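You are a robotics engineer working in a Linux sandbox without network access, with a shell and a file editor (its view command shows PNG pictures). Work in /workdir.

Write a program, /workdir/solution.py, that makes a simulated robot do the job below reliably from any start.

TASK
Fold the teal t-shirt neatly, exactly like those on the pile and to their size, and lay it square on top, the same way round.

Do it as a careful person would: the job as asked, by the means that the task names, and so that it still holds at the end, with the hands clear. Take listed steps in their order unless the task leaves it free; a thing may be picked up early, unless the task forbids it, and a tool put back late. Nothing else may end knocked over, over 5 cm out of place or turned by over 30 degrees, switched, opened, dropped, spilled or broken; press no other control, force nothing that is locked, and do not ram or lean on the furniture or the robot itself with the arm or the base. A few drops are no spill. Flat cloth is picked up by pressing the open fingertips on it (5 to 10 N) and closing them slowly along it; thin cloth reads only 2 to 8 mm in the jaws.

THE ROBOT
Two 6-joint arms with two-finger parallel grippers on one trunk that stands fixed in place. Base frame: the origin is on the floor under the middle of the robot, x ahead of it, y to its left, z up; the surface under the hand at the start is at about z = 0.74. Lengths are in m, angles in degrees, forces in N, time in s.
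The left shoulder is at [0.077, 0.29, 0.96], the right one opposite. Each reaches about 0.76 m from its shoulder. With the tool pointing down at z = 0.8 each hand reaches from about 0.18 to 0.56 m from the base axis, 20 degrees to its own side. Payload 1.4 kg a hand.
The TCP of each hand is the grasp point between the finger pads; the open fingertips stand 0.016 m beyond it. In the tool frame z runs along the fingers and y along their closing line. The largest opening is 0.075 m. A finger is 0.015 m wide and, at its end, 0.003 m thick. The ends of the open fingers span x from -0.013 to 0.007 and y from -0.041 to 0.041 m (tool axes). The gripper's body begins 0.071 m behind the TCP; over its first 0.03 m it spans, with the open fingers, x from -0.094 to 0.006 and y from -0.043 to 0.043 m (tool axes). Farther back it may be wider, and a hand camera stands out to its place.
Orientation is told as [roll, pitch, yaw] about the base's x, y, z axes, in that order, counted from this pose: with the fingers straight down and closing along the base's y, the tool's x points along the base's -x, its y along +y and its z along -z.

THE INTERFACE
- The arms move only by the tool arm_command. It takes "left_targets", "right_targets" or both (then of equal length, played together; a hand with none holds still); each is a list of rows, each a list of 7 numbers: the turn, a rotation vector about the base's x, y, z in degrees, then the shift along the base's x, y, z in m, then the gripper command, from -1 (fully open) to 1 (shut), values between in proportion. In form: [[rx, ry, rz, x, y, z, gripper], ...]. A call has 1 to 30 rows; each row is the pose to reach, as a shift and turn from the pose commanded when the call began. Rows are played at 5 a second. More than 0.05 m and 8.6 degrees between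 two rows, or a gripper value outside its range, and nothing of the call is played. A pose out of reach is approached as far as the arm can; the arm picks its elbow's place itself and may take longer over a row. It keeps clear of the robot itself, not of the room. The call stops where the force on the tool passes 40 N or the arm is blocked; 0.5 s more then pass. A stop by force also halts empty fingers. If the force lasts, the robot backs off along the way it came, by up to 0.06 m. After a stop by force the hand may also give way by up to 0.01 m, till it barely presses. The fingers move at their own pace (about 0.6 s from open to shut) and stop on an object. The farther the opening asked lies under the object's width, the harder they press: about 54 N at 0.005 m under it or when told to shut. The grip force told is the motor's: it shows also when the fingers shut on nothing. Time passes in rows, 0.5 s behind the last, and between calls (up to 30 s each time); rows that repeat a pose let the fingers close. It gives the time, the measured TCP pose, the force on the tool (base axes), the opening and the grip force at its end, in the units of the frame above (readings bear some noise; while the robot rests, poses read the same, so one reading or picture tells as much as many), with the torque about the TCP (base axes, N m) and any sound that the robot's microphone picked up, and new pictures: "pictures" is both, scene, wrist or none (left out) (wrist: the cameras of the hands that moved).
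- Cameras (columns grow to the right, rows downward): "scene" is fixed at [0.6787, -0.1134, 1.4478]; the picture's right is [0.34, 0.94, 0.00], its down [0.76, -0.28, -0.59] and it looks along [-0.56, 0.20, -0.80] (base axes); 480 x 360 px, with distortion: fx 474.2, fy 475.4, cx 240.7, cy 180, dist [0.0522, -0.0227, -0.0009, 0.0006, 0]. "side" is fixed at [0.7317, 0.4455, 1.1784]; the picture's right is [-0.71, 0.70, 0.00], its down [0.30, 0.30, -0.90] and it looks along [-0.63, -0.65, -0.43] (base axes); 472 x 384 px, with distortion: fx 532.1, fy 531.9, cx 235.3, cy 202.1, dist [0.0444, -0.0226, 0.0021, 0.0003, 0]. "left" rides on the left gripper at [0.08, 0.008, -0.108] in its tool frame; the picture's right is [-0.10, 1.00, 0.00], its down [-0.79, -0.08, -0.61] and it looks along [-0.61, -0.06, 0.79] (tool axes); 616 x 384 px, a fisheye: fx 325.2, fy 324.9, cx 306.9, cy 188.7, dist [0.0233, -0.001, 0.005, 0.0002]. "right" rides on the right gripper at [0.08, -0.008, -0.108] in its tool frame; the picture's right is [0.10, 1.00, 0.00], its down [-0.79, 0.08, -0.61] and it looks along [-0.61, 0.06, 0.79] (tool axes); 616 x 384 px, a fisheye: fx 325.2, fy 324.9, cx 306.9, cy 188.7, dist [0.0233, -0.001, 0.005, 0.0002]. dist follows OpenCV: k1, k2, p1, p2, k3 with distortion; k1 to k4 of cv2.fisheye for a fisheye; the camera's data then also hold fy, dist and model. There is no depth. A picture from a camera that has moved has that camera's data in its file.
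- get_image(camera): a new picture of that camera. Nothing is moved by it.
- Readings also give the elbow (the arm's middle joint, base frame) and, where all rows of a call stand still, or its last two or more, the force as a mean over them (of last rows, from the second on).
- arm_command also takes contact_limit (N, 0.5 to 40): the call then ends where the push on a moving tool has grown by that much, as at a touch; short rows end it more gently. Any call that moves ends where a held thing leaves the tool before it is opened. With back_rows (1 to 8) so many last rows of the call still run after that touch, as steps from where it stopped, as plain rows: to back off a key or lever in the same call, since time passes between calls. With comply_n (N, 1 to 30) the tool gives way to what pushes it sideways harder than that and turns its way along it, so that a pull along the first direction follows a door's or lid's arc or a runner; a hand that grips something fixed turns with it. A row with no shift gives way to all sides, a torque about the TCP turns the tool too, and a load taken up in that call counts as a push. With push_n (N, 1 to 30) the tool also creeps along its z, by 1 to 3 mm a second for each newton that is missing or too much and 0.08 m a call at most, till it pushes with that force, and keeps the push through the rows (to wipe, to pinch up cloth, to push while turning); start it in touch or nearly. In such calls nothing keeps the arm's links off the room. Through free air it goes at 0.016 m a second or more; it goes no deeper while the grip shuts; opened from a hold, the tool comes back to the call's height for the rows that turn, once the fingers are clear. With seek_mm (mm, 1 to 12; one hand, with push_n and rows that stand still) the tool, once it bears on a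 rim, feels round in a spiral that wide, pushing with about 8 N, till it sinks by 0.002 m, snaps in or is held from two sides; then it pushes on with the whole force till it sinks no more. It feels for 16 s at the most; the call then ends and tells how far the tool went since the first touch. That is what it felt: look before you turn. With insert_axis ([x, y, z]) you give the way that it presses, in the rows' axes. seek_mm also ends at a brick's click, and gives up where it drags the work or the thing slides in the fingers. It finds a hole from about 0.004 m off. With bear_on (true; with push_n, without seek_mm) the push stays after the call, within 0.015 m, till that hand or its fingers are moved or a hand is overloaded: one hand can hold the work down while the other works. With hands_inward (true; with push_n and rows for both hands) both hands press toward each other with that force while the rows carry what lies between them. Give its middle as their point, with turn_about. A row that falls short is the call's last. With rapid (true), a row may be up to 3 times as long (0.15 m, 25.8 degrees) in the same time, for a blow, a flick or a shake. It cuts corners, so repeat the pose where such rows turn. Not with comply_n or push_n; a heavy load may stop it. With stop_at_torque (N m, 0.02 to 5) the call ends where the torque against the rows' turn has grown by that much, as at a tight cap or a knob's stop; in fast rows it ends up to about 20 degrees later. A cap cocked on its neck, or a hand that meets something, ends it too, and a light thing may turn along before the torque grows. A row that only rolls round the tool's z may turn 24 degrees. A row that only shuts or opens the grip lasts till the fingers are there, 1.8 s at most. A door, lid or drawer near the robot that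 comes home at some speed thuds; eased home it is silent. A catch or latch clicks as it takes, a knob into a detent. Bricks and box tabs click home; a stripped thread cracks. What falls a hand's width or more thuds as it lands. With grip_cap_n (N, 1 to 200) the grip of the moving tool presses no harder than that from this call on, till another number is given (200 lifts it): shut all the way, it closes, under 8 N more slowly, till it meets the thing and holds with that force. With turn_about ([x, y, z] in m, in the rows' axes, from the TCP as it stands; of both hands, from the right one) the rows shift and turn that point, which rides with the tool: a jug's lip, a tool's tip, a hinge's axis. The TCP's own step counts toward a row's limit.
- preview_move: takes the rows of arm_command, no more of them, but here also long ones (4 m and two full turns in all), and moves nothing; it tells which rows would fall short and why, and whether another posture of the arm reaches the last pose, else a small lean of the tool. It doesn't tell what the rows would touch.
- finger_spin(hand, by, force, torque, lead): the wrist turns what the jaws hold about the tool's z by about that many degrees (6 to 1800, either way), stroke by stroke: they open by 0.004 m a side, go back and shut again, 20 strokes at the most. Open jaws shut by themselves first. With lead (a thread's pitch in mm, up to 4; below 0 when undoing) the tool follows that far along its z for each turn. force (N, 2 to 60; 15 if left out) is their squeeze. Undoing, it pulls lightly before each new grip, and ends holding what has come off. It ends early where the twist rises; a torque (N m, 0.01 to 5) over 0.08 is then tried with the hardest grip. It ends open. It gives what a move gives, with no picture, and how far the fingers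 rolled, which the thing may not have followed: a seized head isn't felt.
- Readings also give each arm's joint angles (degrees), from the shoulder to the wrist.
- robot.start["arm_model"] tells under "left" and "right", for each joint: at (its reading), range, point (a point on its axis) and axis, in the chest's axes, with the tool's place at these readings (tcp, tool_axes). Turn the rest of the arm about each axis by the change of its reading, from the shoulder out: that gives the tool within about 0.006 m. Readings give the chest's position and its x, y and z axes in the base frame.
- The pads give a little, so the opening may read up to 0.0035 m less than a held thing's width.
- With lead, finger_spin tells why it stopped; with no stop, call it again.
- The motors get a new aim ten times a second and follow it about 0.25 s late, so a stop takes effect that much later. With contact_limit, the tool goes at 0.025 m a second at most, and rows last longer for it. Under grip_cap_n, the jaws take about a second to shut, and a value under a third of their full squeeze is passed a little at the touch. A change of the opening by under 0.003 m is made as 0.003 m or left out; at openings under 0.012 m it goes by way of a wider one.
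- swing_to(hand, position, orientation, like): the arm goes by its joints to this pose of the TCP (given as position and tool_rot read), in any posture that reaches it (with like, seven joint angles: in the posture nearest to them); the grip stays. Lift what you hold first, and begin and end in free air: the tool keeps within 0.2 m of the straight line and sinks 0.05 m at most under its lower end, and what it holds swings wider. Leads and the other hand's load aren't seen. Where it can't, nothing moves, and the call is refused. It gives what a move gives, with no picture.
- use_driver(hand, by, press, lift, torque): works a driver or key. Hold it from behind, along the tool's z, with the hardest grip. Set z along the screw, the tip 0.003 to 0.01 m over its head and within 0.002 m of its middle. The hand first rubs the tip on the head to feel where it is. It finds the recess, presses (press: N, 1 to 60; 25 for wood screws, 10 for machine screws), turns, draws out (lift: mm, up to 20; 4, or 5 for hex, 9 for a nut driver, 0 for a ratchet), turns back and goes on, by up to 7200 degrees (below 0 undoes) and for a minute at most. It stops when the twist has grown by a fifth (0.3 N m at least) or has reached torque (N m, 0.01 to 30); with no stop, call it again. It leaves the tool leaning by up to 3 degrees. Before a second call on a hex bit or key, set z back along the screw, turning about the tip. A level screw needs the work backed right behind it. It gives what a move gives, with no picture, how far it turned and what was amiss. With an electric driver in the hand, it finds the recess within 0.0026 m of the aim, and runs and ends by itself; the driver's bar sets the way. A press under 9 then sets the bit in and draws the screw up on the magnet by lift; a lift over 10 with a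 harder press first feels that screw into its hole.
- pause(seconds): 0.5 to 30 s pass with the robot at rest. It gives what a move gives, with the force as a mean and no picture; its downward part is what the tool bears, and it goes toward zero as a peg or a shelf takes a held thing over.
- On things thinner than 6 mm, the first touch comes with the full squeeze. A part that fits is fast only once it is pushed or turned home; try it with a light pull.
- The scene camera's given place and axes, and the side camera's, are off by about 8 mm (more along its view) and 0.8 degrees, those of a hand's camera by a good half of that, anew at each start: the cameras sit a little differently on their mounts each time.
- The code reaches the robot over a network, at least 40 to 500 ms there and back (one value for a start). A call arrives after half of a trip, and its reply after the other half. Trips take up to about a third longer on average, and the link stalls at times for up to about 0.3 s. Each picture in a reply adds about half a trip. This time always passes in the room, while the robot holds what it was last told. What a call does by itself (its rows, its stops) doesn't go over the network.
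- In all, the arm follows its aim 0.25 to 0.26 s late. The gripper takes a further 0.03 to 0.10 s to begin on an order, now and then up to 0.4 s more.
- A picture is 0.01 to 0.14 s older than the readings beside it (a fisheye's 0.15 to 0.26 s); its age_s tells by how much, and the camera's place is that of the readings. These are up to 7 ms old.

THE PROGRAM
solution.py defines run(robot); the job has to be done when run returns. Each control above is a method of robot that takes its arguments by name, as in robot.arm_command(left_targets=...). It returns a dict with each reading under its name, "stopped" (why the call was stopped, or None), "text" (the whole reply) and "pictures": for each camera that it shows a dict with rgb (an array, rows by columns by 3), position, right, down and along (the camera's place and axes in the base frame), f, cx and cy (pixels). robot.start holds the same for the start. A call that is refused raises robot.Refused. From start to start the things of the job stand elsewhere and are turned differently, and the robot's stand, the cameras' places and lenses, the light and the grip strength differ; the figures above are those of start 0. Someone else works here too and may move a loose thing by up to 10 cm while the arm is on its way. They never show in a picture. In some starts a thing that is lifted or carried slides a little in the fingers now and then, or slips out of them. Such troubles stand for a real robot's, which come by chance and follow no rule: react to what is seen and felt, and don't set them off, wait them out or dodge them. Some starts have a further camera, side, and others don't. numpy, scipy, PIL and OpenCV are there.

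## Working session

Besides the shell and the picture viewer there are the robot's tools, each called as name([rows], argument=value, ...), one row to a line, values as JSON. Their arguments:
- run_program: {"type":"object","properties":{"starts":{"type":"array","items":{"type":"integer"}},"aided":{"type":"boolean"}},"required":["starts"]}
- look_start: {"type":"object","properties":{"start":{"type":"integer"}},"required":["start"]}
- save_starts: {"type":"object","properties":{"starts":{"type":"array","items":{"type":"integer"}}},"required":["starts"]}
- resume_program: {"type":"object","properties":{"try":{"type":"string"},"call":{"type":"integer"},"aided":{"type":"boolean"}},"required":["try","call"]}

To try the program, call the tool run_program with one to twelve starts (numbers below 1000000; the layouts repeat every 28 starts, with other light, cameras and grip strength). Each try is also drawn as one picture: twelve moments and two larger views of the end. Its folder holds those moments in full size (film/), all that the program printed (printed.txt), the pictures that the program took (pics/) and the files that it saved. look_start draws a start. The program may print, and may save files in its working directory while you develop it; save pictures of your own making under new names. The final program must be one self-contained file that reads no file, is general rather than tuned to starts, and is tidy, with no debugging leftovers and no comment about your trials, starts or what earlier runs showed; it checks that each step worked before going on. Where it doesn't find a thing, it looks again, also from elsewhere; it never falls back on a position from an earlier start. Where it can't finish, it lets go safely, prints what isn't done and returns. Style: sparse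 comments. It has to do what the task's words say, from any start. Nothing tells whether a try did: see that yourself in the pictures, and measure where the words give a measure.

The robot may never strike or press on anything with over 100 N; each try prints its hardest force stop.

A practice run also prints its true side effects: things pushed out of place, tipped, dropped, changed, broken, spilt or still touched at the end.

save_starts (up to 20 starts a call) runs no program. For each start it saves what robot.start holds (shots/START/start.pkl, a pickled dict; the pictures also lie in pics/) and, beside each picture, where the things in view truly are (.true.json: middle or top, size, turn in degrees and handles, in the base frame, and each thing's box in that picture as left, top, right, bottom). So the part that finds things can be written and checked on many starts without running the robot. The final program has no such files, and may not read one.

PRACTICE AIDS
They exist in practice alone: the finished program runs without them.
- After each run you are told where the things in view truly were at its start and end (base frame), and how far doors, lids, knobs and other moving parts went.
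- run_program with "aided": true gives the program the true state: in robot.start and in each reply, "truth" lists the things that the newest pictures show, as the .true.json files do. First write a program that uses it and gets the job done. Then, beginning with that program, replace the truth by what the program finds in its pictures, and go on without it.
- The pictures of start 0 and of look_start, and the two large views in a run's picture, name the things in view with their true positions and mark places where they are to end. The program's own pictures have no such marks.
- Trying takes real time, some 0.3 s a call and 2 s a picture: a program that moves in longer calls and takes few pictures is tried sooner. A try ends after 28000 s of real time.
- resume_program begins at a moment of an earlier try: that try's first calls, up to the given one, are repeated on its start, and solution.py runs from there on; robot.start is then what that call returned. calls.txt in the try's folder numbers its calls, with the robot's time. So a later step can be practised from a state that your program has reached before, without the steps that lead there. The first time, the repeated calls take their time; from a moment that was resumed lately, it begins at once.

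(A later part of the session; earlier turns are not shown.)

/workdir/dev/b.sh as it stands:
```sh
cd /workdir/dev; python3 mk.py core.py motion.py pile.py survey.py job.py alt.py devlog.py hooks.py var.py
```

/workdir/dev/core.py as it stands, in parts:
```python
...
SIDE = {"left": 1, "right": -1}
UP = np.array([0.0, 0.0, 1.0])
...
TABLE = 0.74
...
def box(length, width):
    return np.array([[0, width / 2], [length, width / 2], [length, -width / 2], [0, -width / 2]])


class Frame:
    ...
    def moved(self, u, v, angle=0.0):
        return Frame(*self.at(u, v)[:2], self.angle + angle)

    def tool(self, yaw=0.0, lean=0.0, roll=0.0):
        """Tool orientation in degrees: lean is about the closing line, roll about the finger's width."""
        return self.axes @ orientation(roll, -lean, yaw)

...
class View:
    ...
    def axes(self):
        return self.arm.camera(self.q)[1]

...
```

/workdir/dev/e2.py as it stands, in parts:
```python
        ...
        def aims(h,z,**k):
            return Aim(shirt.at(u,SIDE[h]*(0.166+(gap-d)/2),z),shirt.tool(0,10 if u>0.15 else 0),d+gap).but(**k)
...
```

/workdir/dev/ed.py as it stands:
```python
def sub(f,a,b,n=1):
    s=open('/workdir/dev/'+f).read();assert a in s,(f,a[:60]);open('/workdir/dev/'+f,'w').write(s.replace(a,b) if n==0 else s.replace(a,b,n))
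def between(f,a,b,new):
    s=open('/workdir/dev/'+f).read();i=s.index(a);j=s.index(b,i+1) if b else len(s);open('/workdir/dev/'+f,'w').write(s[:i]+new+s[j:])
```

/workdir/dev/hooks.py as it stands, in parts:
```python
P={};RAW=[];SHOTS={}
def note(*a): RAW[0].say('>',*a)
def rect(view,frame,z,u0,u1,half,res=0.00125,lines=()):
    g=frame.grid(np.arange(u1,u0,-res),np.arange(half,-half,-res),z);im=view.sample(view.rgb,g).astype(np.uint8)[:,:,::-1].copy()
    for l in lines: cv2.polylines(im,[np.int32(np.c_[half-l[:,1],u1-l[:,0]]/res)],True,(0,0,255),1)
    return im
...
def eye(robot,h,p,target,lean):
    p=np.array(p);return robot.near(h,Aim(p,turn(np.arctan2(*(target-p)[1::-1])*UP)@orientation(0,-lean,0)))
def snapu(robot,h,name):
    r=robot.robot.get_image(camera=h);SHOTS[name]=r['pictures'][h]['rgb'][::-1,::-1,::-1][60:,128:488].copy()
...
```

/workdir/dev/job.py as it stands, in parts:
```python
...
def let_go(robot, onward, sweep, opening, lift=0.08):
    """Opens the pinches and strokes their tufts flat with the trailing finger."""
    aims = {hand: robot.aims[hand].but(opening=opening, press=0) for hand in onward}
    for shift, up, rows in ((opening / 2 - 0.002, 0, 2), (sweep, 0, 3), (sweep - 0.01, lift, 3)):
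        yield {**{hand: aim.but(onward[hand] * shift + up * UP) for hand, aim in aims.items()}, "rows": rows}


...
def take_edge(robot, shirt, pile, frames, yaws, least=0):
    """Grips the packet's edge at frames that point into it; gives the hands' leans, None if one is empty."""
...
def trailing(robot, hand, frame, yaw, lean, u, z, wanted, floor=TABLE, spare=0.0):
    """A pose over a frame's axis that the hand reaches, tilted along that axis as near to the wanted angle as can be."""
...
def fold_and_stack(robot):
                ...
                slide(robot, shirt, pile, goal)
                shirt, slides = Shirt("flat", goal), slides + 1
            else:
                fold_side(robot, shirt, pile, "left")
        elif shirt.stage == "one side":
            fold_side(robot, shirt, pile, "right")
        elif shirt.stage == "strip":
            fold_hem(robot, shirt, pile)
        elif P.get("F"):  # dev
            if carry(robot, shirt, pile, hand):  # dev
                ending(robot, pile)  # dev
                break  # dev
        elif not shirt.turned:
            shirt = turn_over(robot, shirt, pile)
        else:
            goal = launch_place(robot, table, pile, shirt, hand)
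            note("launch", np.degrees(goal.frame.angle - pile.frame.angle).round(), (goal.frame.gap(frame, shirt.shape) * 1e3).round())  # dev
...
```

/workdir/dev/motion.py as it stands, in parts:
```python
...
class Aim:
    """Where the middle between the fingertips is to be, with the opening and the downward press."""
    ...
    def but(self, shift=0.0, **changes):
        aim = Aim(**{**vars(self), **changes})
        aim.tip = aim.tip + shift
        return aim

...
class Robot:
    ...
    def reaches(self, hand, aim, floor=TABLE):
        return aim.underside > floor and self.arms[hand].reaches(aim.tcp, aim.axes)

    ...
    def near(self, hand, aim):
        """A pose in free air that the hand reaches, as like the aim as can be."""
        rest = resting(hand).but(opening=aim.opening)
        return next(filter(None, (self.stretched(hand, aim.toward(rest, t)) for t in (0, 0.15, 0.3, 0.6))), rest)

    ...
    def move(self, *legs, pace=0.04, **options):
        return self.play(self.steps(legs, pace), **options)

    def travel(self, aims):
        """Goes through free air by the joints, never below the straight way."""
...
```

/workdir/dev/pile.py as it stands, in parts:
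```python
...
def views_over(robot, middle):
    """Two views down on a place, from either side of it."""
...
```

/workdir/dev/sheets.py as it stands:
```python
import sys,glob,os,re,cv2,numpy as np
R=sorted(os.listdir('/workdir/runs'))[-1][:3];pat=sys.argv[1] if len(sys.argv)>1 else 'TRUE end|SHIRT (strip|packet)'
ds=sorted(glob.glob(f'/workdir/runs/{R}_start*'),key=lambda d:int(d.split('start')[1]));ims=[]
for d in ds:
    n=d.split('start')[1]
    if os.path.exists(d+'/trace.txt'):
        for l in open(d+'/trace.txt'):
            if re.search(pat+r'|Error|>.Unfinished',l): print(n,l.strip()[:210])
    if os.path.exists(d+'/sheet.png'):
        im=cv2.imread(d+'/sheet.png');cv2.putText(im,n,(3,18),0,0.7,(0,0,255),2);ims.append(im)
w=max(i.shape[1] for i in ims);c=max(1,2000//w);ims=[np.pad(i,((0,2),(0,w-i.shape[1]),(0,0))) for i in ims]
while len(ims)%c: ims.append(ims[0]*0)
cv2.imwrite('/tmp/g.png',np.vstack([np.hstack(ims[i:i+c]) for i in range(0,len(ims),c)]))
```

View /tmp/g.png

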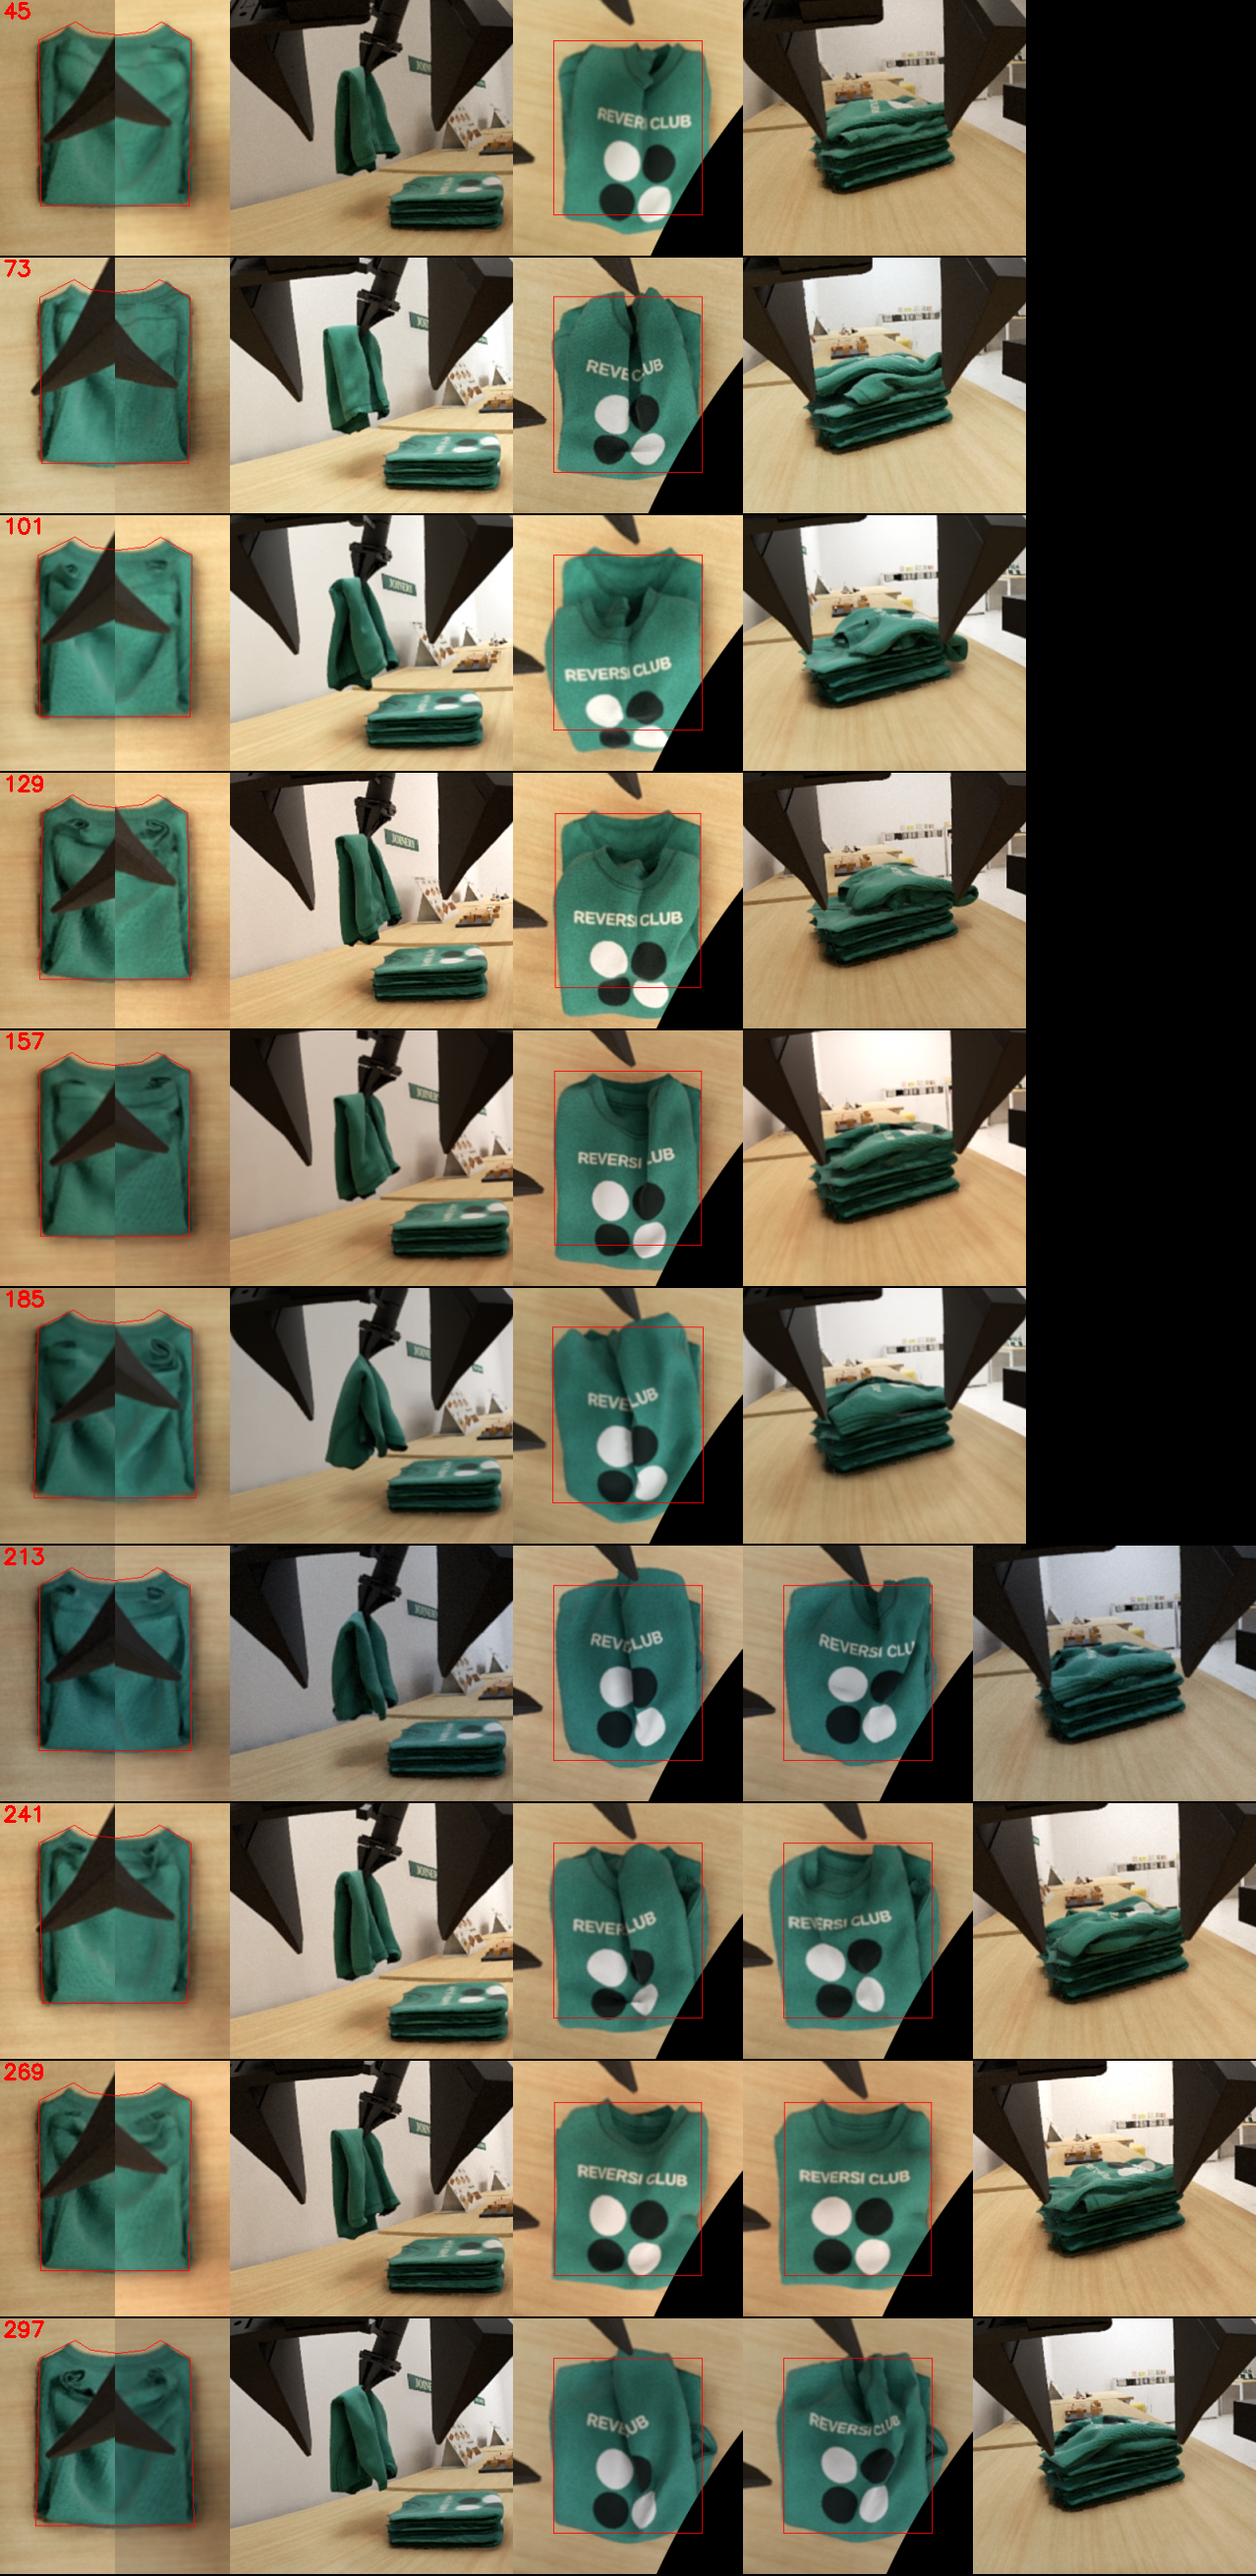

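```bash
cd /workdir/dev && cp alt.py old/alt_024.py && cat > alt.py <<'EOF'

def spread(robot, pile, hand, u, start, force):
    aim = next(a for a in (Aim(pile.frame.at(u, 0, pile.top + P.get("sz", 0.008)), pile.frame.tool(0, lean), start) for lean in range(0, 50, 3)) if robot.reaches(hand, a) and robot.reaches(hand, a.but(0.07 * UP)))
    robot.travel({hand: aim.but(0.07 * UP)})
    robot.move({hand: aim.but(0.02 * UP), "rows": 2}, {hand: aim.but(press=force), "rows": 3}, {}, {hand: aim.but(press=force, opening=0.075), "rows": 6}, {},
               {hand: aim.but(0.02 * UP, opening=0.075), "rows": 2}, {hand: aim.but(0.07 * UP, opening=0.075)})


def carry(robot, shirt, pile, hand):
    side, crease = SIDE[hand], shirt.sizes[0]
    frame, yaw = shirt.frame.moved(crease, 0), -90 * side
    leans = take_edge(robot, shirt, pile, {hand: frame}, {hand: yaw})
    if not leans:
        return False
    lean = leans[hand]
    path = [trailing(robot, hand, pile.frame, -yaw, lean, u, pile.top + z, tilt, pile.top)
            for u, z, tilt in P.get("path", [(.28, .24, 25), (.26, .20, 25), (.20, .12, 30), (.13, .06, 30), (.07, .035, 30), (.02, .02, 30)])]
    back = frame.moved(P.get("xb", 0.25) - frame.origin[0], 0)
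    H = P.get("fH", 0.18)
    legs = [trailing(robot, hand, frame, yaw, lean, -0.02, TABLE + 0.04, 15)]
    legs += [trailing(robot, hand, back, yaw, lean, u, TABLE + z, tilt) for u, z, tilt in
             ((0.08, 0.09, 20), (0, 0.14, 5), (0.03, H, -15), (0.12, H, -30), (0.21, 0.12, -35), (0.26, P.get("fz", 0.08), -35))]
    ups = [trailing(robot, hand, back, yaw, lean, u, TABLE + z, tilt) for u, z, tilt in ((0.23, 0.18, -30), (0.19, 0.30, -25))]
    note("tilts", [np.degrees(np.arcsin(a.axes[:, 2] @ frame.axes[:, :2])).round().tolist() for a in legs + ups])
    base = robot.arms[hand].points[0]
    between = (ups[1].tip + path[0].tip) / 2
    between += (base - between) * [1, 1, 0] * max(0, 1 - 0.42 / np.linalg.norm((base - between)[:2]))
    turned = robot.near(hand, Aim(between, pile.frame.tool(0, lean, 25 * side), 0))
    robot.travel({'left': eye(robot, 'left', [0.42, 0.38, 0.93], back.at(0.15, 0), 40)})
    robot.move(*[{hand: aim} for aim in legs], pace=P.get("fp", 0.04))
    snapu(robot, 'left', 'flipped')
    robot.move(*[{hand: aim} for aim in ups + [turned, path[0]]])
    robot.travel({'left': eye(robot, 'left', [0.3, -0.1, 0.93], path[0].tip, 55)}); snapu(robot, 'left', 'ready')
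    robot.move(*[{hand: aim} for aim in path[1:]], pace=0.049)
    u = pile.frame.axes[:, 0]
    robot.move(*let_go(robot, {hand: -u}, 0.04, 0.035, 0.1))
    if P.get("spread"):
        SHOTS['before'] = rect(views_over(robot, pile.middle + 0.02 * UP)[0], pile.frame, pile.top + 0.02, -0.05, 0.26, 0.14, 0.001, [box(*pile.size)])
        for at, start in P["spread"]:
            spread(robot, pile, hand, at, start, P.get("spf", 3))
    return True
EOF
cat > var.py <<'EOF'
VARIANTS={None: {'F': 1, 'rho': 10, 'deep': 0.9, 'show': ('packet', 'flipped', 'ready', 'end', 'side')}, 45: {'fH': 0.16}, 73: {'fH': 0.16}, 101: {'fH': 0.18}, 129: {'fH': 0.18}, 157: {'fH': 0.20}, 185: {'fH': 0.20}}
EOF
./b.sh; python3 - <<'EOF'
import numpy as np
from scipy.spatial.transform import Rotation as R
TD=np.diag([-1.,1,-1])
# check: the tool axes of frame.tool(0,0,roll) vs yaw=90 tilted by -25 about -v (right hand)
def o(r,p,y): return R.from_euler('xyz',[r,p,y],degrees=True).as_matrix()@TD
a=R.from_rotvec(np.radians(-25)*np.array([0,-1,0])).as_matrix()@o(0,0,90)
print(a[:,2], (R.from_rotvec([0,0,-np.pi/2]).as_matrix()@a)[:,2], o(-25,0,0)[:,2], o(25,0,0)[:,2])
EOF
```

```text
40 keys
[-0.42261826  0.         -0.90630779] [-9.38401050e-17  4.22618262e-01 -9.06307787e-01] [ 0.         -0.42261826 -0.90630779] [ 0.          0.42261826 -0.90630779]
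```

```bash
cd /workdir/dev && sed -i 's/pile.frame.tool(0, lean, 25 \* side)/pile.frame.tool(0, lean, -25 * side)/' alt.py && ./b.sh
```

```text
40 keys
```

run_program(starts=[45,73,101,129,157,185], aided=true)

```text
start 45: the program ran to its end; ended at 182 s after 65 calls; force stops 0; side effects: none; picture: runs/025_start45/film.png
truly, at the start (base frame, m): teal t-shirt middle [0.448, 0.002, 0.742], its own corners (two of the hem, then the upper outer ends) [[0.203, -0.143, 0.742], [0.232, 0.189, 0.742], [0.585, 0.243, 0.743], [0.54, -0.259, 0.743]], the middle of its top edge [0.65, -0.016, 0.742], 100% lying open; folded teal t-shirt middle [0.407, -0.444, 0.792], turned -76.0 degrees; folded teal t-shirt middle [0.419, -0.44, 0.771], turned -75.0 degrees; folded teal t-shirt middle [0.412, -0.434, 0.75], turned -77.0 degrees
truly, at the end (base frame, m): teal t-shirt middle [0.395, -0.445, 0.819], its own corners (two of the hem, then the upper outer ends) [[0.47, -0.346, 0.82], [0.48, -0.471, 0.809], [0.429, -0.399, 0.825], [0.446, -0.482, 0.819]], the middle of its top edge [0.501, -0.436, 0.804], 26% lying open; folded teal t-shirt middle [0.407, -0.444, 0.792], turned -76.0 degrees; folded teal t-shirt middle [0.419, -0.44, 0.771], turned -75.0 degrees; folded teal t-shirt middle [0.412, -0.434, 0.75], turned -77.0 degrees

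start 73: the program ran to its end; ended at 169 s after 65 calls; force stops 0; side effects: none; picture: runs/025_start73/film.png
truly, at the start (base frame, m): teal t-shirt middle [0.448, 0.002, 0.742], its own corners (two of the hem, then the upper outer ends) [[0.203, -0.143, 0.742], [0.232, 0.189, 0.742], [0.585, 0.243, 0.743], [0.54, -0.259, 0.743]], the middle of its top edge [0.65, -0.016, 0.742], 100% lying open; folded teal t-shirt middle [0.407, -0.444, 0.792], turned -76.0 degrees; folded teal t-shirt middle [0.419, -0.44, 0.771], turned -75.0 degrees; folded teal t-shirt middle [0.412, -0.434, 0.75], turned -77.0 degrees
truly, at the end (base frame, m): teal t-shirt middle [0.399, -0.445, 0.819], its own corners (two of the hem, then the upper outer ends) [[0.477, -0.349, 0.812], [0.506, -0.491, 0.813], [0.425, -0.436, 0.824], [0.428, -0.477, 0.825]], the middle of its top edge [0.497, -0.413, 0.809], 25% lying open; folded teal t-shirt middle [0.407, -0.444, 0.792], turned -76.0 degrees; folded teal t-shirt middle [0.419, -0.44, 0.771], turned -75.0 degrees; folded teal t-shirt middle [0.412, -0.434, 0.75], turned -77.0 degrees

start 101: the program ran to its end; ended at 177 s after 65 calls; force stops 0; side effects: none; picture: runs/025_start101/film.png
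truly, at the start (base frame, m): teal t-shirt middle [0.448, 0.002, 0.742], its own corners (two of the hem, then the upper outer ends) [[0.203, -0.143, 0.742], [0.232, 0.189, 0.742], [0.585, 0.243, 0.743], [0.54, -0.259, 0.743]], the middle of its top edge [0.65, -0.016, 0.742], 100% lying open; folded teal t-shirt middle [0.407, -0.444, 0.792], turned -76.0 degrees; folded teal t-shirt middle [0.419, -0.44, 0.771], turned -75.0 degrees; folded teal t-shirt middle [0.412, -0.434, 0.75], turned -77.0 degrees
truly, at the end (base frame, m): teal t-shirt middle [0.417, -0.436, 0.82], its own corners (two of the hem, then the upper outer ends) [[0.502, -0.377, 0.813], [0.497, -0.436, 0.806], [0.468, -0.395, 0.826], [0.476, -0.468, 0.817]], the middle of its top edge [0.525, -0.427, 0.844], 25% lying open; folded teal t-shirt middle [0.407, -0.444, 0.792], turned -76.0 degrees; folded teal t-shirt middle [0.419, -0.44, 0.771], turned -75.0 degrees; folded teal t-shirt middle [0.412, -0.434, 0.75], turned -77.0 degrees

start 129: the program ran to its end; ended at 170 s after 65 calls; force stops 0; side effects: none; picture: runs/025_start129/film.png
truly, at the start (base frame, m): teal t-shirt middle [0.448, 0.002, 0.742], its own corners (two of the hem, then the upper outer ends) [[0.203, -0.143, 0.742], [0.232, 0.189, 0.742], [0.585, 0.243, 0.743], [0.54, -0.259, 0.743]], the middle of its top edge [0.65, -0.016, 0.742], 100% lying open; folded teal t-shirt middle [0.407, -0.444, 0.792], turned -76.0 degrees; folded teal t-shirt middle [0.419, -0.44, 0.771], turned -75.0 degrees; folded teal t-shirt middle [0.412, -0.434, 0.75], turned -77.0 degrees
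truly, at the end (base frame, m): teal t-shirt middle [0.397, -0.455, 0.821], its own corners (two of the hem, then the upper outer ends) [[0.455, -0.378, 0.807], [0.48, -0.491, 0.806], [0.439, -0.419, 0.823], [0.444, -0.485, 0.827]], the middle of its top edge [0.511, -0.423, 0.828], 25% lying open; folded teal t-shirt middle [0.406, -0.444, 0.792], turned -76.0 degrees; folded teal t-shirt middle [0.418, -0.44, 0.771], turned -75.0 degrees; folded teal t-shirt middle [0.411, -0.434, 0.75], turned -77.0 degrees

start 157: the program ran to its end; ended at 195 s after 65 calls; force stops 0; side effects: none; picture: runs/025_start157/film.png
truly, at the start (base frame, m): teal t-shirt middle [0.448, 0.002, 0.742], its own corners (two of the hem, then the upper outer ends) [[0.203, -0.143, 0.742], [0.232, 0.189, 0.742], [0.585, 0.243, 0.743], [0.54, -0.259, 0.743]], the middle of its top edge [0.65, -0.016, 0.742], 100% lying open; folded teal t-shirt middle [0.407, -0.444, 0.792], turned -76.0 degrees; folded teal t-shirt middle [0.419, -0.44, 0.771], turned -75.0 degrees; folded teal t-shirt middle [0.412, -0.434, 0.75], turned -77.0 degrees
truly, at the end (base frame, m): teal t-shirt middle [0.394, -0.449, 0.821], its own corners (two of the hem, then the upper outer ends) [[0.492, -0.375, 0.815], [0.463, -0.459, 0.811], [0.437, -0.43, 0.826], [0.424, -0.474, 0.819]], the middle of its top edge [0.499, -0.446, 0.826], 25% lying open; folded teal t-shirt middle [0.407, -0.444, 0.792], turned -76.0 degrees; folded teal t-shirt middle [0.419, -0.44, 0.771], turned -75.0 degrees; folded teal t-shirt middle [0.412, -0.434, 0.75], turned -77.0 degrees

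start 185: the program ran to its end; ended at 176 s after 65 calls; force stops 0; side effects: none; picture: runs/025_start185/film.png
truly, at the start (base frame, m): teal t-shirt middle [0.448, 0.002, 0.742], its own corners (two of the hem, then the upper outer ends) [[0.203, -0.143, 0.742], [0.232, 0.189, 0.742], [0.585, 0.243, 0.743], [0.54, -0.259, 0.743]], the middle of its top edge [0.65, -0.016, 0.742], 100% lying open; folded teal t-shirt middle [0.407, -0.444, 0.792], turned -76.0 degrees; folded teal t-shirt middle [0.419, -0.44, 0.771], turned -75.0 degrees; folded teal t-shirt middle [0.412, -0.434, 0.75], turned -77.0 degrees
truly, at the end (base frame, m): teal t-shirt middle [0.398, -0.448, 0.819], its own corners (two of the hem, then the upper outer ends) [[0.485, -0.372, 0.811], [0.473, -0.476, 0.81], [0.44, -0.422, 0.818], [0.463, -0.473, 0.811]], the middle of its top edge [0.505, -0.41, 0.831], 25% lying open; folded teal t-shirt middle [0.407, -0.444, 0.792], turned -76.0 degrees; folded teal t-shirt middle [0.419, -0.44, 0.771], turned -75.0 degrees; folded teal t-shirt middle [0.412, -0.434, 0.75], turned -77.0 degrees
```

```bash
cd /workdir/dev && python3 sheets.py '^> (TRUE end|tilts)'
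```

```text
45 > tilts [[15.0, 6.0], [20.0, 6.0], [5.0, 6.0], [-15.0, 6.0], [-5.0, 6.0], [10.0, 6.0], [15.0, 6.0], [20.0, 6.0], [30.0, 6.0]]
45 > TRUE end top 0.847 c [-12, 2] neck [93, -15] cor [[-95, -91], [104, -55], [83, 96], [-109, 79]] own [[85, 80], [64, -44], [32, 38], [29, -46]] 0.26 moved [-0. -0.]
73 > tilts [[15.0, 6.0], [20.0, 6.0], [5.0, 6.0], [-15.0, 6.0], [-5.0, 6.0], [10.0, 6.0], [15.0, 6.0], [20.0, 6.0], [30.0, 6.0]]
73 > TRUE end top 0.85 c [-8, 1] neck [95, 8] cor [[-91, -85], [104, -67], [87, 92], [-103, 81]] own [[91, 75], [85, -70], [19, 3], [12, -37]] 0.25 moved [-0. -0.]
101 > tilts [[15.0, 6.0], [20.0, 6.0], [5.0, 6.0], [-15.0, 6.0], [0.0, 6.0], [10.0, 6.0], [15.0, 6.0], [20.0, 6.0], [35.0, 6.0]]
101 > TRUE end top 0.859 c [12, 5] neck [119, -12] cor [[-77, -84], [123, -63], [114, 81], [-86, 81]] own [[108, 42], [89, -14], [71, 33], [61, -40]] 0.25 moved [-0. -0.]
129 > tilts [[15.0, 3.0], [20.0, 3.0], [5.0, 3.0], [-15.0, 3.0], [0.0, 3.0], [10.0, 3.0], [15.0, 3.0], [20.0, 3.0], [30.0, 3.0]]
129 > TRUE end top 0.854 c [-11, -8] neck [107, -5] cor [[-92, -99], [108, -73], [98, 62], [-98, 78]] own [[64, 52], [60, -64], [38, 16], [27, -49]] 0.25 moved [-1.  0.]
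157 > tilts [[15.0, 6.0], [20.0, 6.0], [5.0, 6.0], [-10.0, 6.0], [0.0, 6.0], [5.0, 6.0], [15.0, 6.0], [20.0, 6.0], [30.0, 6.0]]
157 > TRUE end top 0.857 c [-14, -2] neck [89, -24] cor [[-110, -81], [93, -75], [99, 66], [-96, 88]] own [[99, 46], [51, -28], [32, 6], [9, -33]] 0.25 moved [-0. -0.]
185 > tilts [[15.0, 3.0], [20.0, 3.0], [5.0, 3.0], [-10.0, 3.0], [5.0, 3.0], [10.0, 3.0], [15.0, 3.0], [20.0, 3.0], [30.0, 3.0]]
185 > TRUE end top 0.851 c [-10, -2] neck [103, 9] cor [[-104, -86], [103, -69], [98, 82], [-98, 82]] own [[93, 51], [56, -47], [37, 13], [47, -42]] 0.25 moved [-0. -0.]
```

View /tmp/g.png

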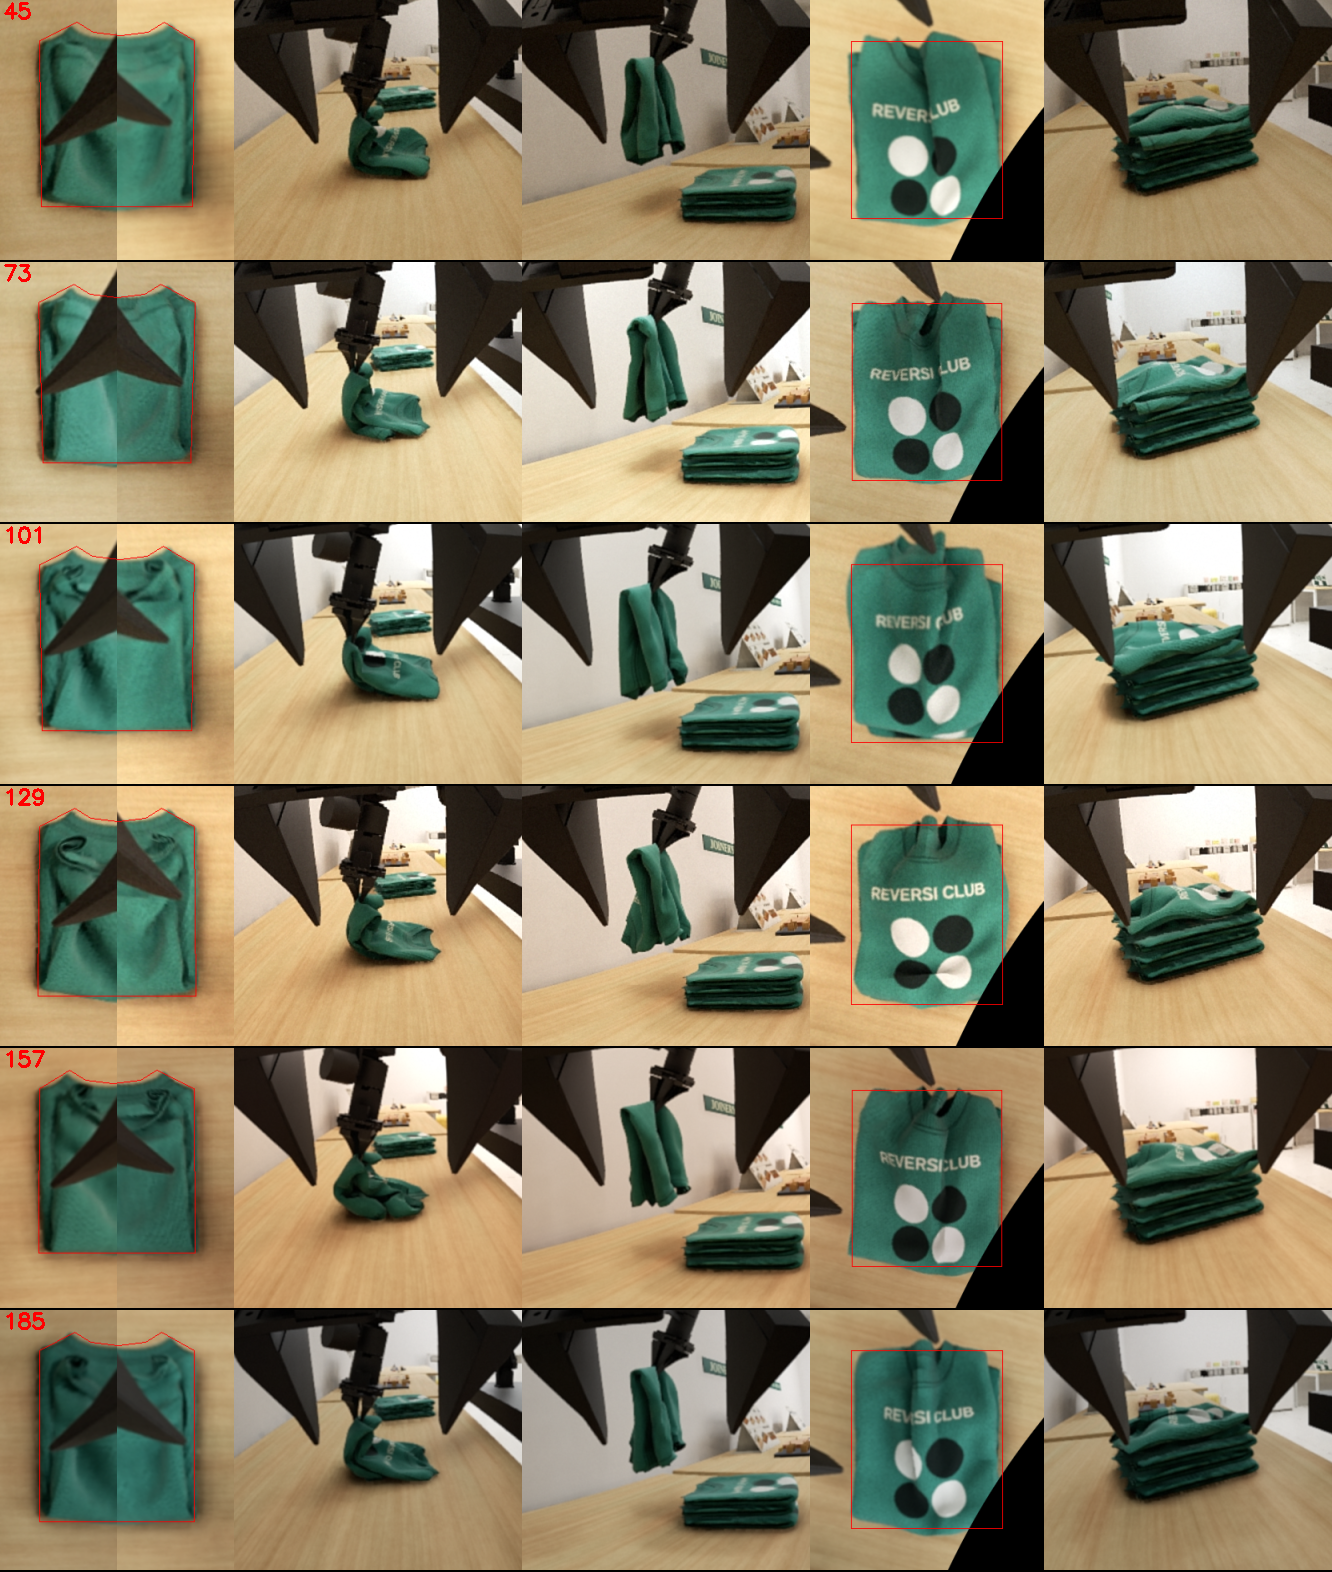

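```bash
cd /workdir/dev && cp alt.py old/alt_025.py && python3 - <<'EOF'
s=open('alt.py').read()
s=s[:s.index('def carry')]+'''def carry(robot, shirt, pile, hand):
    side, crease = SIDE[hand], shirt.sizes[0]
    frame, yaw = shirt.frame.moved(crease, 0), (90 if shirt.turned else -90) * side
    P["rho"] = P.get("rho2", 10)
    leans = take_edge(robot, shirt, pile, {hand: frame}, {hand: yaw})
    if not leans:
        return False
    lean = leans[hand]
    path = [trailing(robot, hand, pile.frame, yaw, lean, u, pile.top + z, tilt, pile.top)
            for u, z, tilt in P.get("path", [(.28, .24, 10), (.26, .20, 10), (.20, .12, 25), (.13, .06, 30), (.07, .035, 30), (.02, .02, 30)])]
    grip, height = robot.aims[hand].but(press=0), path[0].tip[2] + 0.015
    base = robot.arms[hand].points[0]
    inward = (base - grip.tip) * [1, 1, 0]
    upright = Aim(grip.tip, frame.tool(yaw, lean), 0)
    lifted = [robot.near(hand, upright.but(shift)) for shift in (0.13 * UP + 0.03 * frame.axes[:, 0], (height - grip.tip[2]) * UP + 0.1 * frame.axes[:, 0])]
    between = (lifted[1].tip + path[0].tip) / 2
    between += (base - between) * [1, 1, 0] * max(0, 1 - 0.42 / np.linalg.norm((base - between)[:2]))
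    turned = [robot.near(hand, Aim(between, pile.frame.tool(0 if shirt.turned else yaw, lean), 0))]
    robot.move({hand: grip.but(0.03 * UP), "rows": 2}, *[{hand: aim} for aim in lifted + turned + [path[0]]])
    robot.travel({'left': eye(robot, 'left', [0.3, -0.1, 0.93], path[0].tip, 55)}); snapu(robot, 'left', 'ready')
    robot.move(*[{hand: aim} for aim in path[1:]], pace=0.049)
    u = pile.frame.axes[:, 0]
    robot.move(*let_go(robot, {hand: -u}, 0.04, 0.035, 0.1))
    return True
'''
open('alt.py','w').write(s)
from ed import *
sub('job.py','''        elif P.get("F"):  # dev''','''        elif P.get("F") == 1 or P.get("F") and shirt.turned:  # dev''')
EOF
cat > var.py <<'EOF'
VARIANTS={None: {'F': 2, 'rho': 10, 'deep': 0.85, 'show': ('packet', 'packet+', 'ready', 'end', 'side')}, 45: {'F': 1}, 73: {'F': 1}, 101: {'F': 1}}
EOF
./b.sh
```

```text
40 keys
```

run_program(starts=[45,73,101,129,157,185,213], aided=true)

```text
start 45: the program ran to its end; ended at 171 s after 61 calls; force stops 0; side effects: none; picture: runs/026_start45/film.png
truly, at the start (base frame, m): teal t-shirt middle [0.448, 0.002, 0.742], its own corners (two of the hem, then the upper outer ends) [[0.203, -0.143, 0.742], [0.232, 0.189, 0.742], [0.585, 0.243, 0.743], [0.54, -0.259, 0.743]], the middle of its top edge [0.65, -0.016, 0.742], 100% lying open; folded teal t-shirt middle [0.407, -0.444, 0.792], turned -76.0 degrees; folded teal t-shirt middle [0.419, -0.44, 0.771], turned -75.0 degrees; folded teal t-shirt middle [0.412, -0.434, 0.75], turned -77.0 degrees
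truly, at the end (base frame, m): teal t-shirt middle [0.388, -0.459, 0.817], its own corners (two of the hem, then the upper outer ends) [[0.476, -0.533, 0.809], [0.482, -0.405, 0.822], [0.429, -0.485, 0.828], [0.423, -0.413, 0.821]], the middle of its top edge [0.495, -0.422, 0.823], 25% lying open; folded teal t-shirt middle [0.407, -0.444, 0.792], turned -76.0 degrees; folded teal t-shirt middle [0.419, -0.44, 0.771], turned -75.0 degrees; folded teal t-shirt middle [0.412, -0.434, 0.75], turned -77.0 degrees

start 73: the program ran to its end; ended at 156 s after 61 calls; force stops 0; side effects: none; picture: runs/026_start73/film.png
truly, at the start (base frame, m): teal t-shirt middle [0.448, 0.002, 0.742], its own corners (two of the hem, then the upper outer ends) [[0.203, -0.143, 0.742], [0.232, 0.189, 0.742], [0.585, 0.243, 0.743], [0.54, -0.259, 0.743]], the middle of its top edge [0.65, -0.016, 0.742], 100% lying open; folded teal t-shirt middle [0.407, -0.444, 0.792], turned -76.0 degrees; folded teal t-shirt middle [0.419, -0.44, 0.771], turned -75.0 degrees; folded teal t-shirt middle [0.412, -0.434, 0.75], turned -77.0 degrees
truly, at the end (base frame, m): teal t-shirt middle [0.39, -0.451, 0.817], its own corners (two of the hem, then the upper outer ends) [[0.51, -0.484, 0.819], [0.456, -0.37, 0.833], [0.428, -0.45, 0.826], [0.41, -0.413, 0.827]], the middle of its top edge [0.487, -0.422, 0.842], 24% lying open; folded teal t-shirt middle [0.407, -0.444, 0.792], turned -76.0 degrees; folded teal t-shirt middle [0.419, -0.44, 0.771], turned -75.0 degrees; folded teal t-shirt middle [0.412, -0.434, 0.75], turned -77.0 degrees

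start 101: the program ran to its end; ended at 164 s after 61 calls; force stops 0; side effects: none; picture: runs/026_start101/film.png
truly, at the start (base frame, m): teal t-shirt middle [0.448, 0.002, 0.742], its own corners (two of the hem, then the upper outer ends) [[0.203, -0.143, 0.742], [0.232, 0.189, 0.742], [0.585, 0.243, 0.743], [0.54, -0.259, 0.743]], the middle of its top edge [0.65, -0.016, 0.742], 100% lying open; folded teal t-shirt middle [0.407, -0.444, 0.792], turned -76.0 degrees; folded teal t-shirt middle [0.419, -0.44, 0.771], turned -75.0 degrees; folded teal t-shirt middle [0.412, -0.434, 0.75], turned -77.0 degrees
truly, at the end (base frame, m): teal t-shirt middle [0.382, -0.459, 0.816], its own corners (two of the hem, then the upper outer ends) [[0.479, -0.508, 0.826], [0.473, -0.388, 0.82], [0.423, -0.474, 0.828], [0.411, -0.405, 0.813]], the middle of its top edge [0.492, -0.45, 0.816], 25% lying open; folded teal t-shirt middle [0.407, -0.444, 0.792], turned -76.0 degrees; folded teal t-shirt middle [0.419, -0.44, 0.771], turned -75.0 degrees; folded teal t-shirt middle [0.412, -0.434, 0.75], turned -77.0 degrees

start 129: the program ran to its end; ended at 179 s after 69 calls; force stops 0; side effects: none; picture: runs/026_start129/film.png
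truly, at the start (base frame, m): teal t-shirt middle [0.448, 0.002, 0.742], its own corners (two of the hem, then the upper outer ends) [[0.203, -0.143, 0.742], [0.232, 0.189, 0.742], [0.585, 0.243, 0.743], [0.54, -0.259, 0.743]], the middle of its top edge [0.65, -0.016, 0.742], 100% lying open; folded teal t-shirt middle [0.407, -0.444, 0.792], turned -76.0 degrees; folded teal t-shirt middle [0.419, -0.44, 0.771], turned -75.0 degrees; folded teal t-shirt middle [0.412, -0.434, 0.75], turned -77.0 degrees
truly, at the end (base frame, m): teal t-shirt middle [0.408, -0.445, 0.819], its own corners (two of the hem, then the upper outer ends) [[0.481, -0.373, 0.813], [0.463, -0.46, 0.819], [0.47, -0.408, 0.82], [0.448, -0.445, 0.813]], the middle of its top edge [0.524, -0.425, 0.811], 28% lying open; folded teal t-shirt middle [0.407, -0.444, 0.792], turned -76.0 degrees; folded teal t-shirt middle [0.419, -0.44, 0.771], turned -75.0 degrees; folded teal t-shirt middle [0.412, -0.434, 0.75], turned -77.0 degrees

start 157: the program ran to its end; ended at 206 s after 69 calls; force stops 0; side effects: none; picture: runs/026_start157/film.png
truly, at the start (base frame, m): teal t-shirt middle [0.448, 0.002, 0.742], its own corners (two of the hem, then the upper outer ends) [[0.203, -0.143, 0.742], [0.232, 0.189, 0.742], [0.585, 0.243, 0.743], [0.54, -0.259, 0.743]], the middle of its top edge [0.65, -0.016, 0.742], 100% lying open; folded teal t-shirt middle [0.407, -0.444, 0.792], turned -76.0 degrees; folded teal t-shirt middle [0.419, -0.44, 0.771], turned -75.0 degrees; folded teal t-shirt middle [0.412, -0.434, 0.75], turned -77.0 degrees
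truly, at the end (base frame, m): teal t-shirt middle [0.405, -0.446, 0.821], its own corners (two of the hem, then the upper outer ends) [[0.467, -0.393, 0.818], [0.472, -0.448, 0.813], [0.454, -0.435, 0.84], [0.486, -0.451, 0.803]], the middle of its top edge [0.51, -0.478, 0.834], 25% lying open; folded teal t-shirt middle [0.407, -0.444, 0.792], turned -76.0 degrees; folded teal t-shirt middle [0.419, -0.44, 0.771], turned -75.0 degrees; folded teal t-shirt middle [0.412, -0.434, 0.75], turned -77.0 degrees

start 185: the program ran to its end; ended at 185 s after 69 calls; force stops 0; side effects: none; picture: runs/026_start185/film.png
truly, at the start (base frame, m): teal t-shirt middle [0.448, 0.002, 0.742], its own corners (two of the hem, then the upper outer ends) [[0.203, -0.143, 0.742], [0.232, 0.189, 0.742], [0.585, 0.243, 0.743], [0.54, -0.259, 0.743]], the middle of its top edge [0.65, -0.016, 0.742], 100% lying open; folded teal t-shirt middle [0.407, -0.444, 0.792], turned -76.0 degrees; folded teal t-shirt middle [0.419, -0.44, 0.771], turned -75.0 degrees; folded teal t-shirt middle [0.412, -0.434, 0.75], turned -77.0 degrees
truly, at the end (base frame, m): teal t-shirt middle [0.415, -0.439, 0.822], its own corners (two of the hem, then the upper outer ends) [[0.453, -0.391, 0.812], [0.422, -0.447, 0.805], [0.512, -0.407, 0.803], [0.482, -0.431, 0.803]], the middle of its top edge [0.52, -0.46, 0.808], 25% lying open; folded teal t-shirt middle [0.407, -0.444, 0.792], turned -76.0 degrees; folded teal t-shirt middle [0.419, -0.44, 0.771], turned -75.0 degrees; folded teal t-shirt middle [0.412, -0.434, 0.75], turned -77.0 degrees

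start 213: the program ran to its end; ended at 171 s after 69 calls; force stops 0; side effects: none; picture: runs/026_start213/film.png
truly, at the start (base frame, m): teal t-shirt middle [0.448, 0.002, 0.742], its own corners (two of the hem, then the upper outer ends) [[0.203, -0.143, 0.742], [0.232, 0.189, 0.742], [0.585, 0.243, 0.743], [0.54, -0.259, 0.743]], the middle of its top edge [0.65, -0.016, 0.742], 100% lying open; folded teal t-shirt middle [0.407, -0.444, 0.792], turned -76.0 degrees; folded teal t-shirt middle [0.419, -0.44, 0.771], turned -75.0 degrees; folded teal t-shirt middle [0.412, -0.434, 0.75], turned -77.0 degrees
truly, at the end (base frame, m): teal t-shirt middle [0.398, -0.446, 0.819], its own corners (two of the hem, then the upper outer ends) [[0.474, -0.388, 0.806], [0.481, -0.428, 0.819], [0.437, -0.425, 0.827], [0.458, -0.461, 0.815]], the middle of its top edge [0.507, -0.416, 0.817], 26% lying open; folded teal t-shirt middle [0.407, -0.444, 0.792], turned -76.0 degrees; folded teal t-shirt middle [0.418, -0.44, 0.771], turned -75.0 degrees; folded teal t-shirt middle [0.412, -0.434, 0.75], turned -77.0 degrees
```

```bash
cd /workdir/dev && python3 sheets.py '^> (TRUE end|pick)'
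```

```text
45 > pick right 10 6
45 > TRUE end top 0.842 c [-22, -10] neck [91, 0] cor [[-119, -76], [40, -121], [94, 50], [-100, 87]] own [[45, -103], [82, 20], [11, -45], [23, 26]] 0.25 moved [-0. -0.]
73 > pick right 10 3
73 > TRUE end top 0.851 c [-18, -3] neck [83, 2] cor [[-104, -89], [87, -82], [94, 54], [-112, 87]] own [[90, -64], [65, 60], [19, -11], [10, 29]] 0.24 moved [-0. -0.]
101 > pick right 10 6
101 > TRUE end top 0.847 c [-28, -9] neck [81, -26] cor [[-123, -87], [58, -94], [81, 65], [-115, 82]] own [[54, -80], [78, 38], [8, -33], [13, 37]] 0.25 moved [-0. -0.]
129 > pick left 10 33
129 > pick right 10 33
129 > pick right 10 33
129 > TRUE end top 0.847 c [1, -1] neck [118, -10] cor [[-107, -76], [103, -115], [113, 77], [-87, 90]] own [[89, 51], [50, -29], [70, 20], [40, -11]] 0.28 moved [-0. -0.]
157 > pick left 10 33
157 > pick right 10 33
157 > pick right 10 33
157 > TRUE end top 0.861 c [-2, -1] neck [92, -58] cor [[-118, -69], [85, -96], [109, 73], [-73, 92]] own [[71, 35], [62, -20], [48, -3], [75, -26]] 0.25 moved [-0. -0.]
185 > pick left 10 33
185 > pick right 10 33
185 > pick right 10 27
185 > TRUE end top 0.851 c [9, 3] neck [106, -43] cor [[-70, -75], [123, -74], [101, 92], [-84, 79]] own [[57, 40], [14, -7], [111, 10], [76, -6]] 0.25 moved [-0. -0.]
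213 > pick left 10 33
213 > pick right 10 33
213 > pick right 10 33
213 > TRUE end top 0.849 c [-9, 0] neck [104, 3] cor [[-108, -78], [103, -82], [96, 88], [-105, 75]] own [[79, 38], [76, -2], [34, 11], [45, -29]] 0.26 moved [-0. -0.]
```

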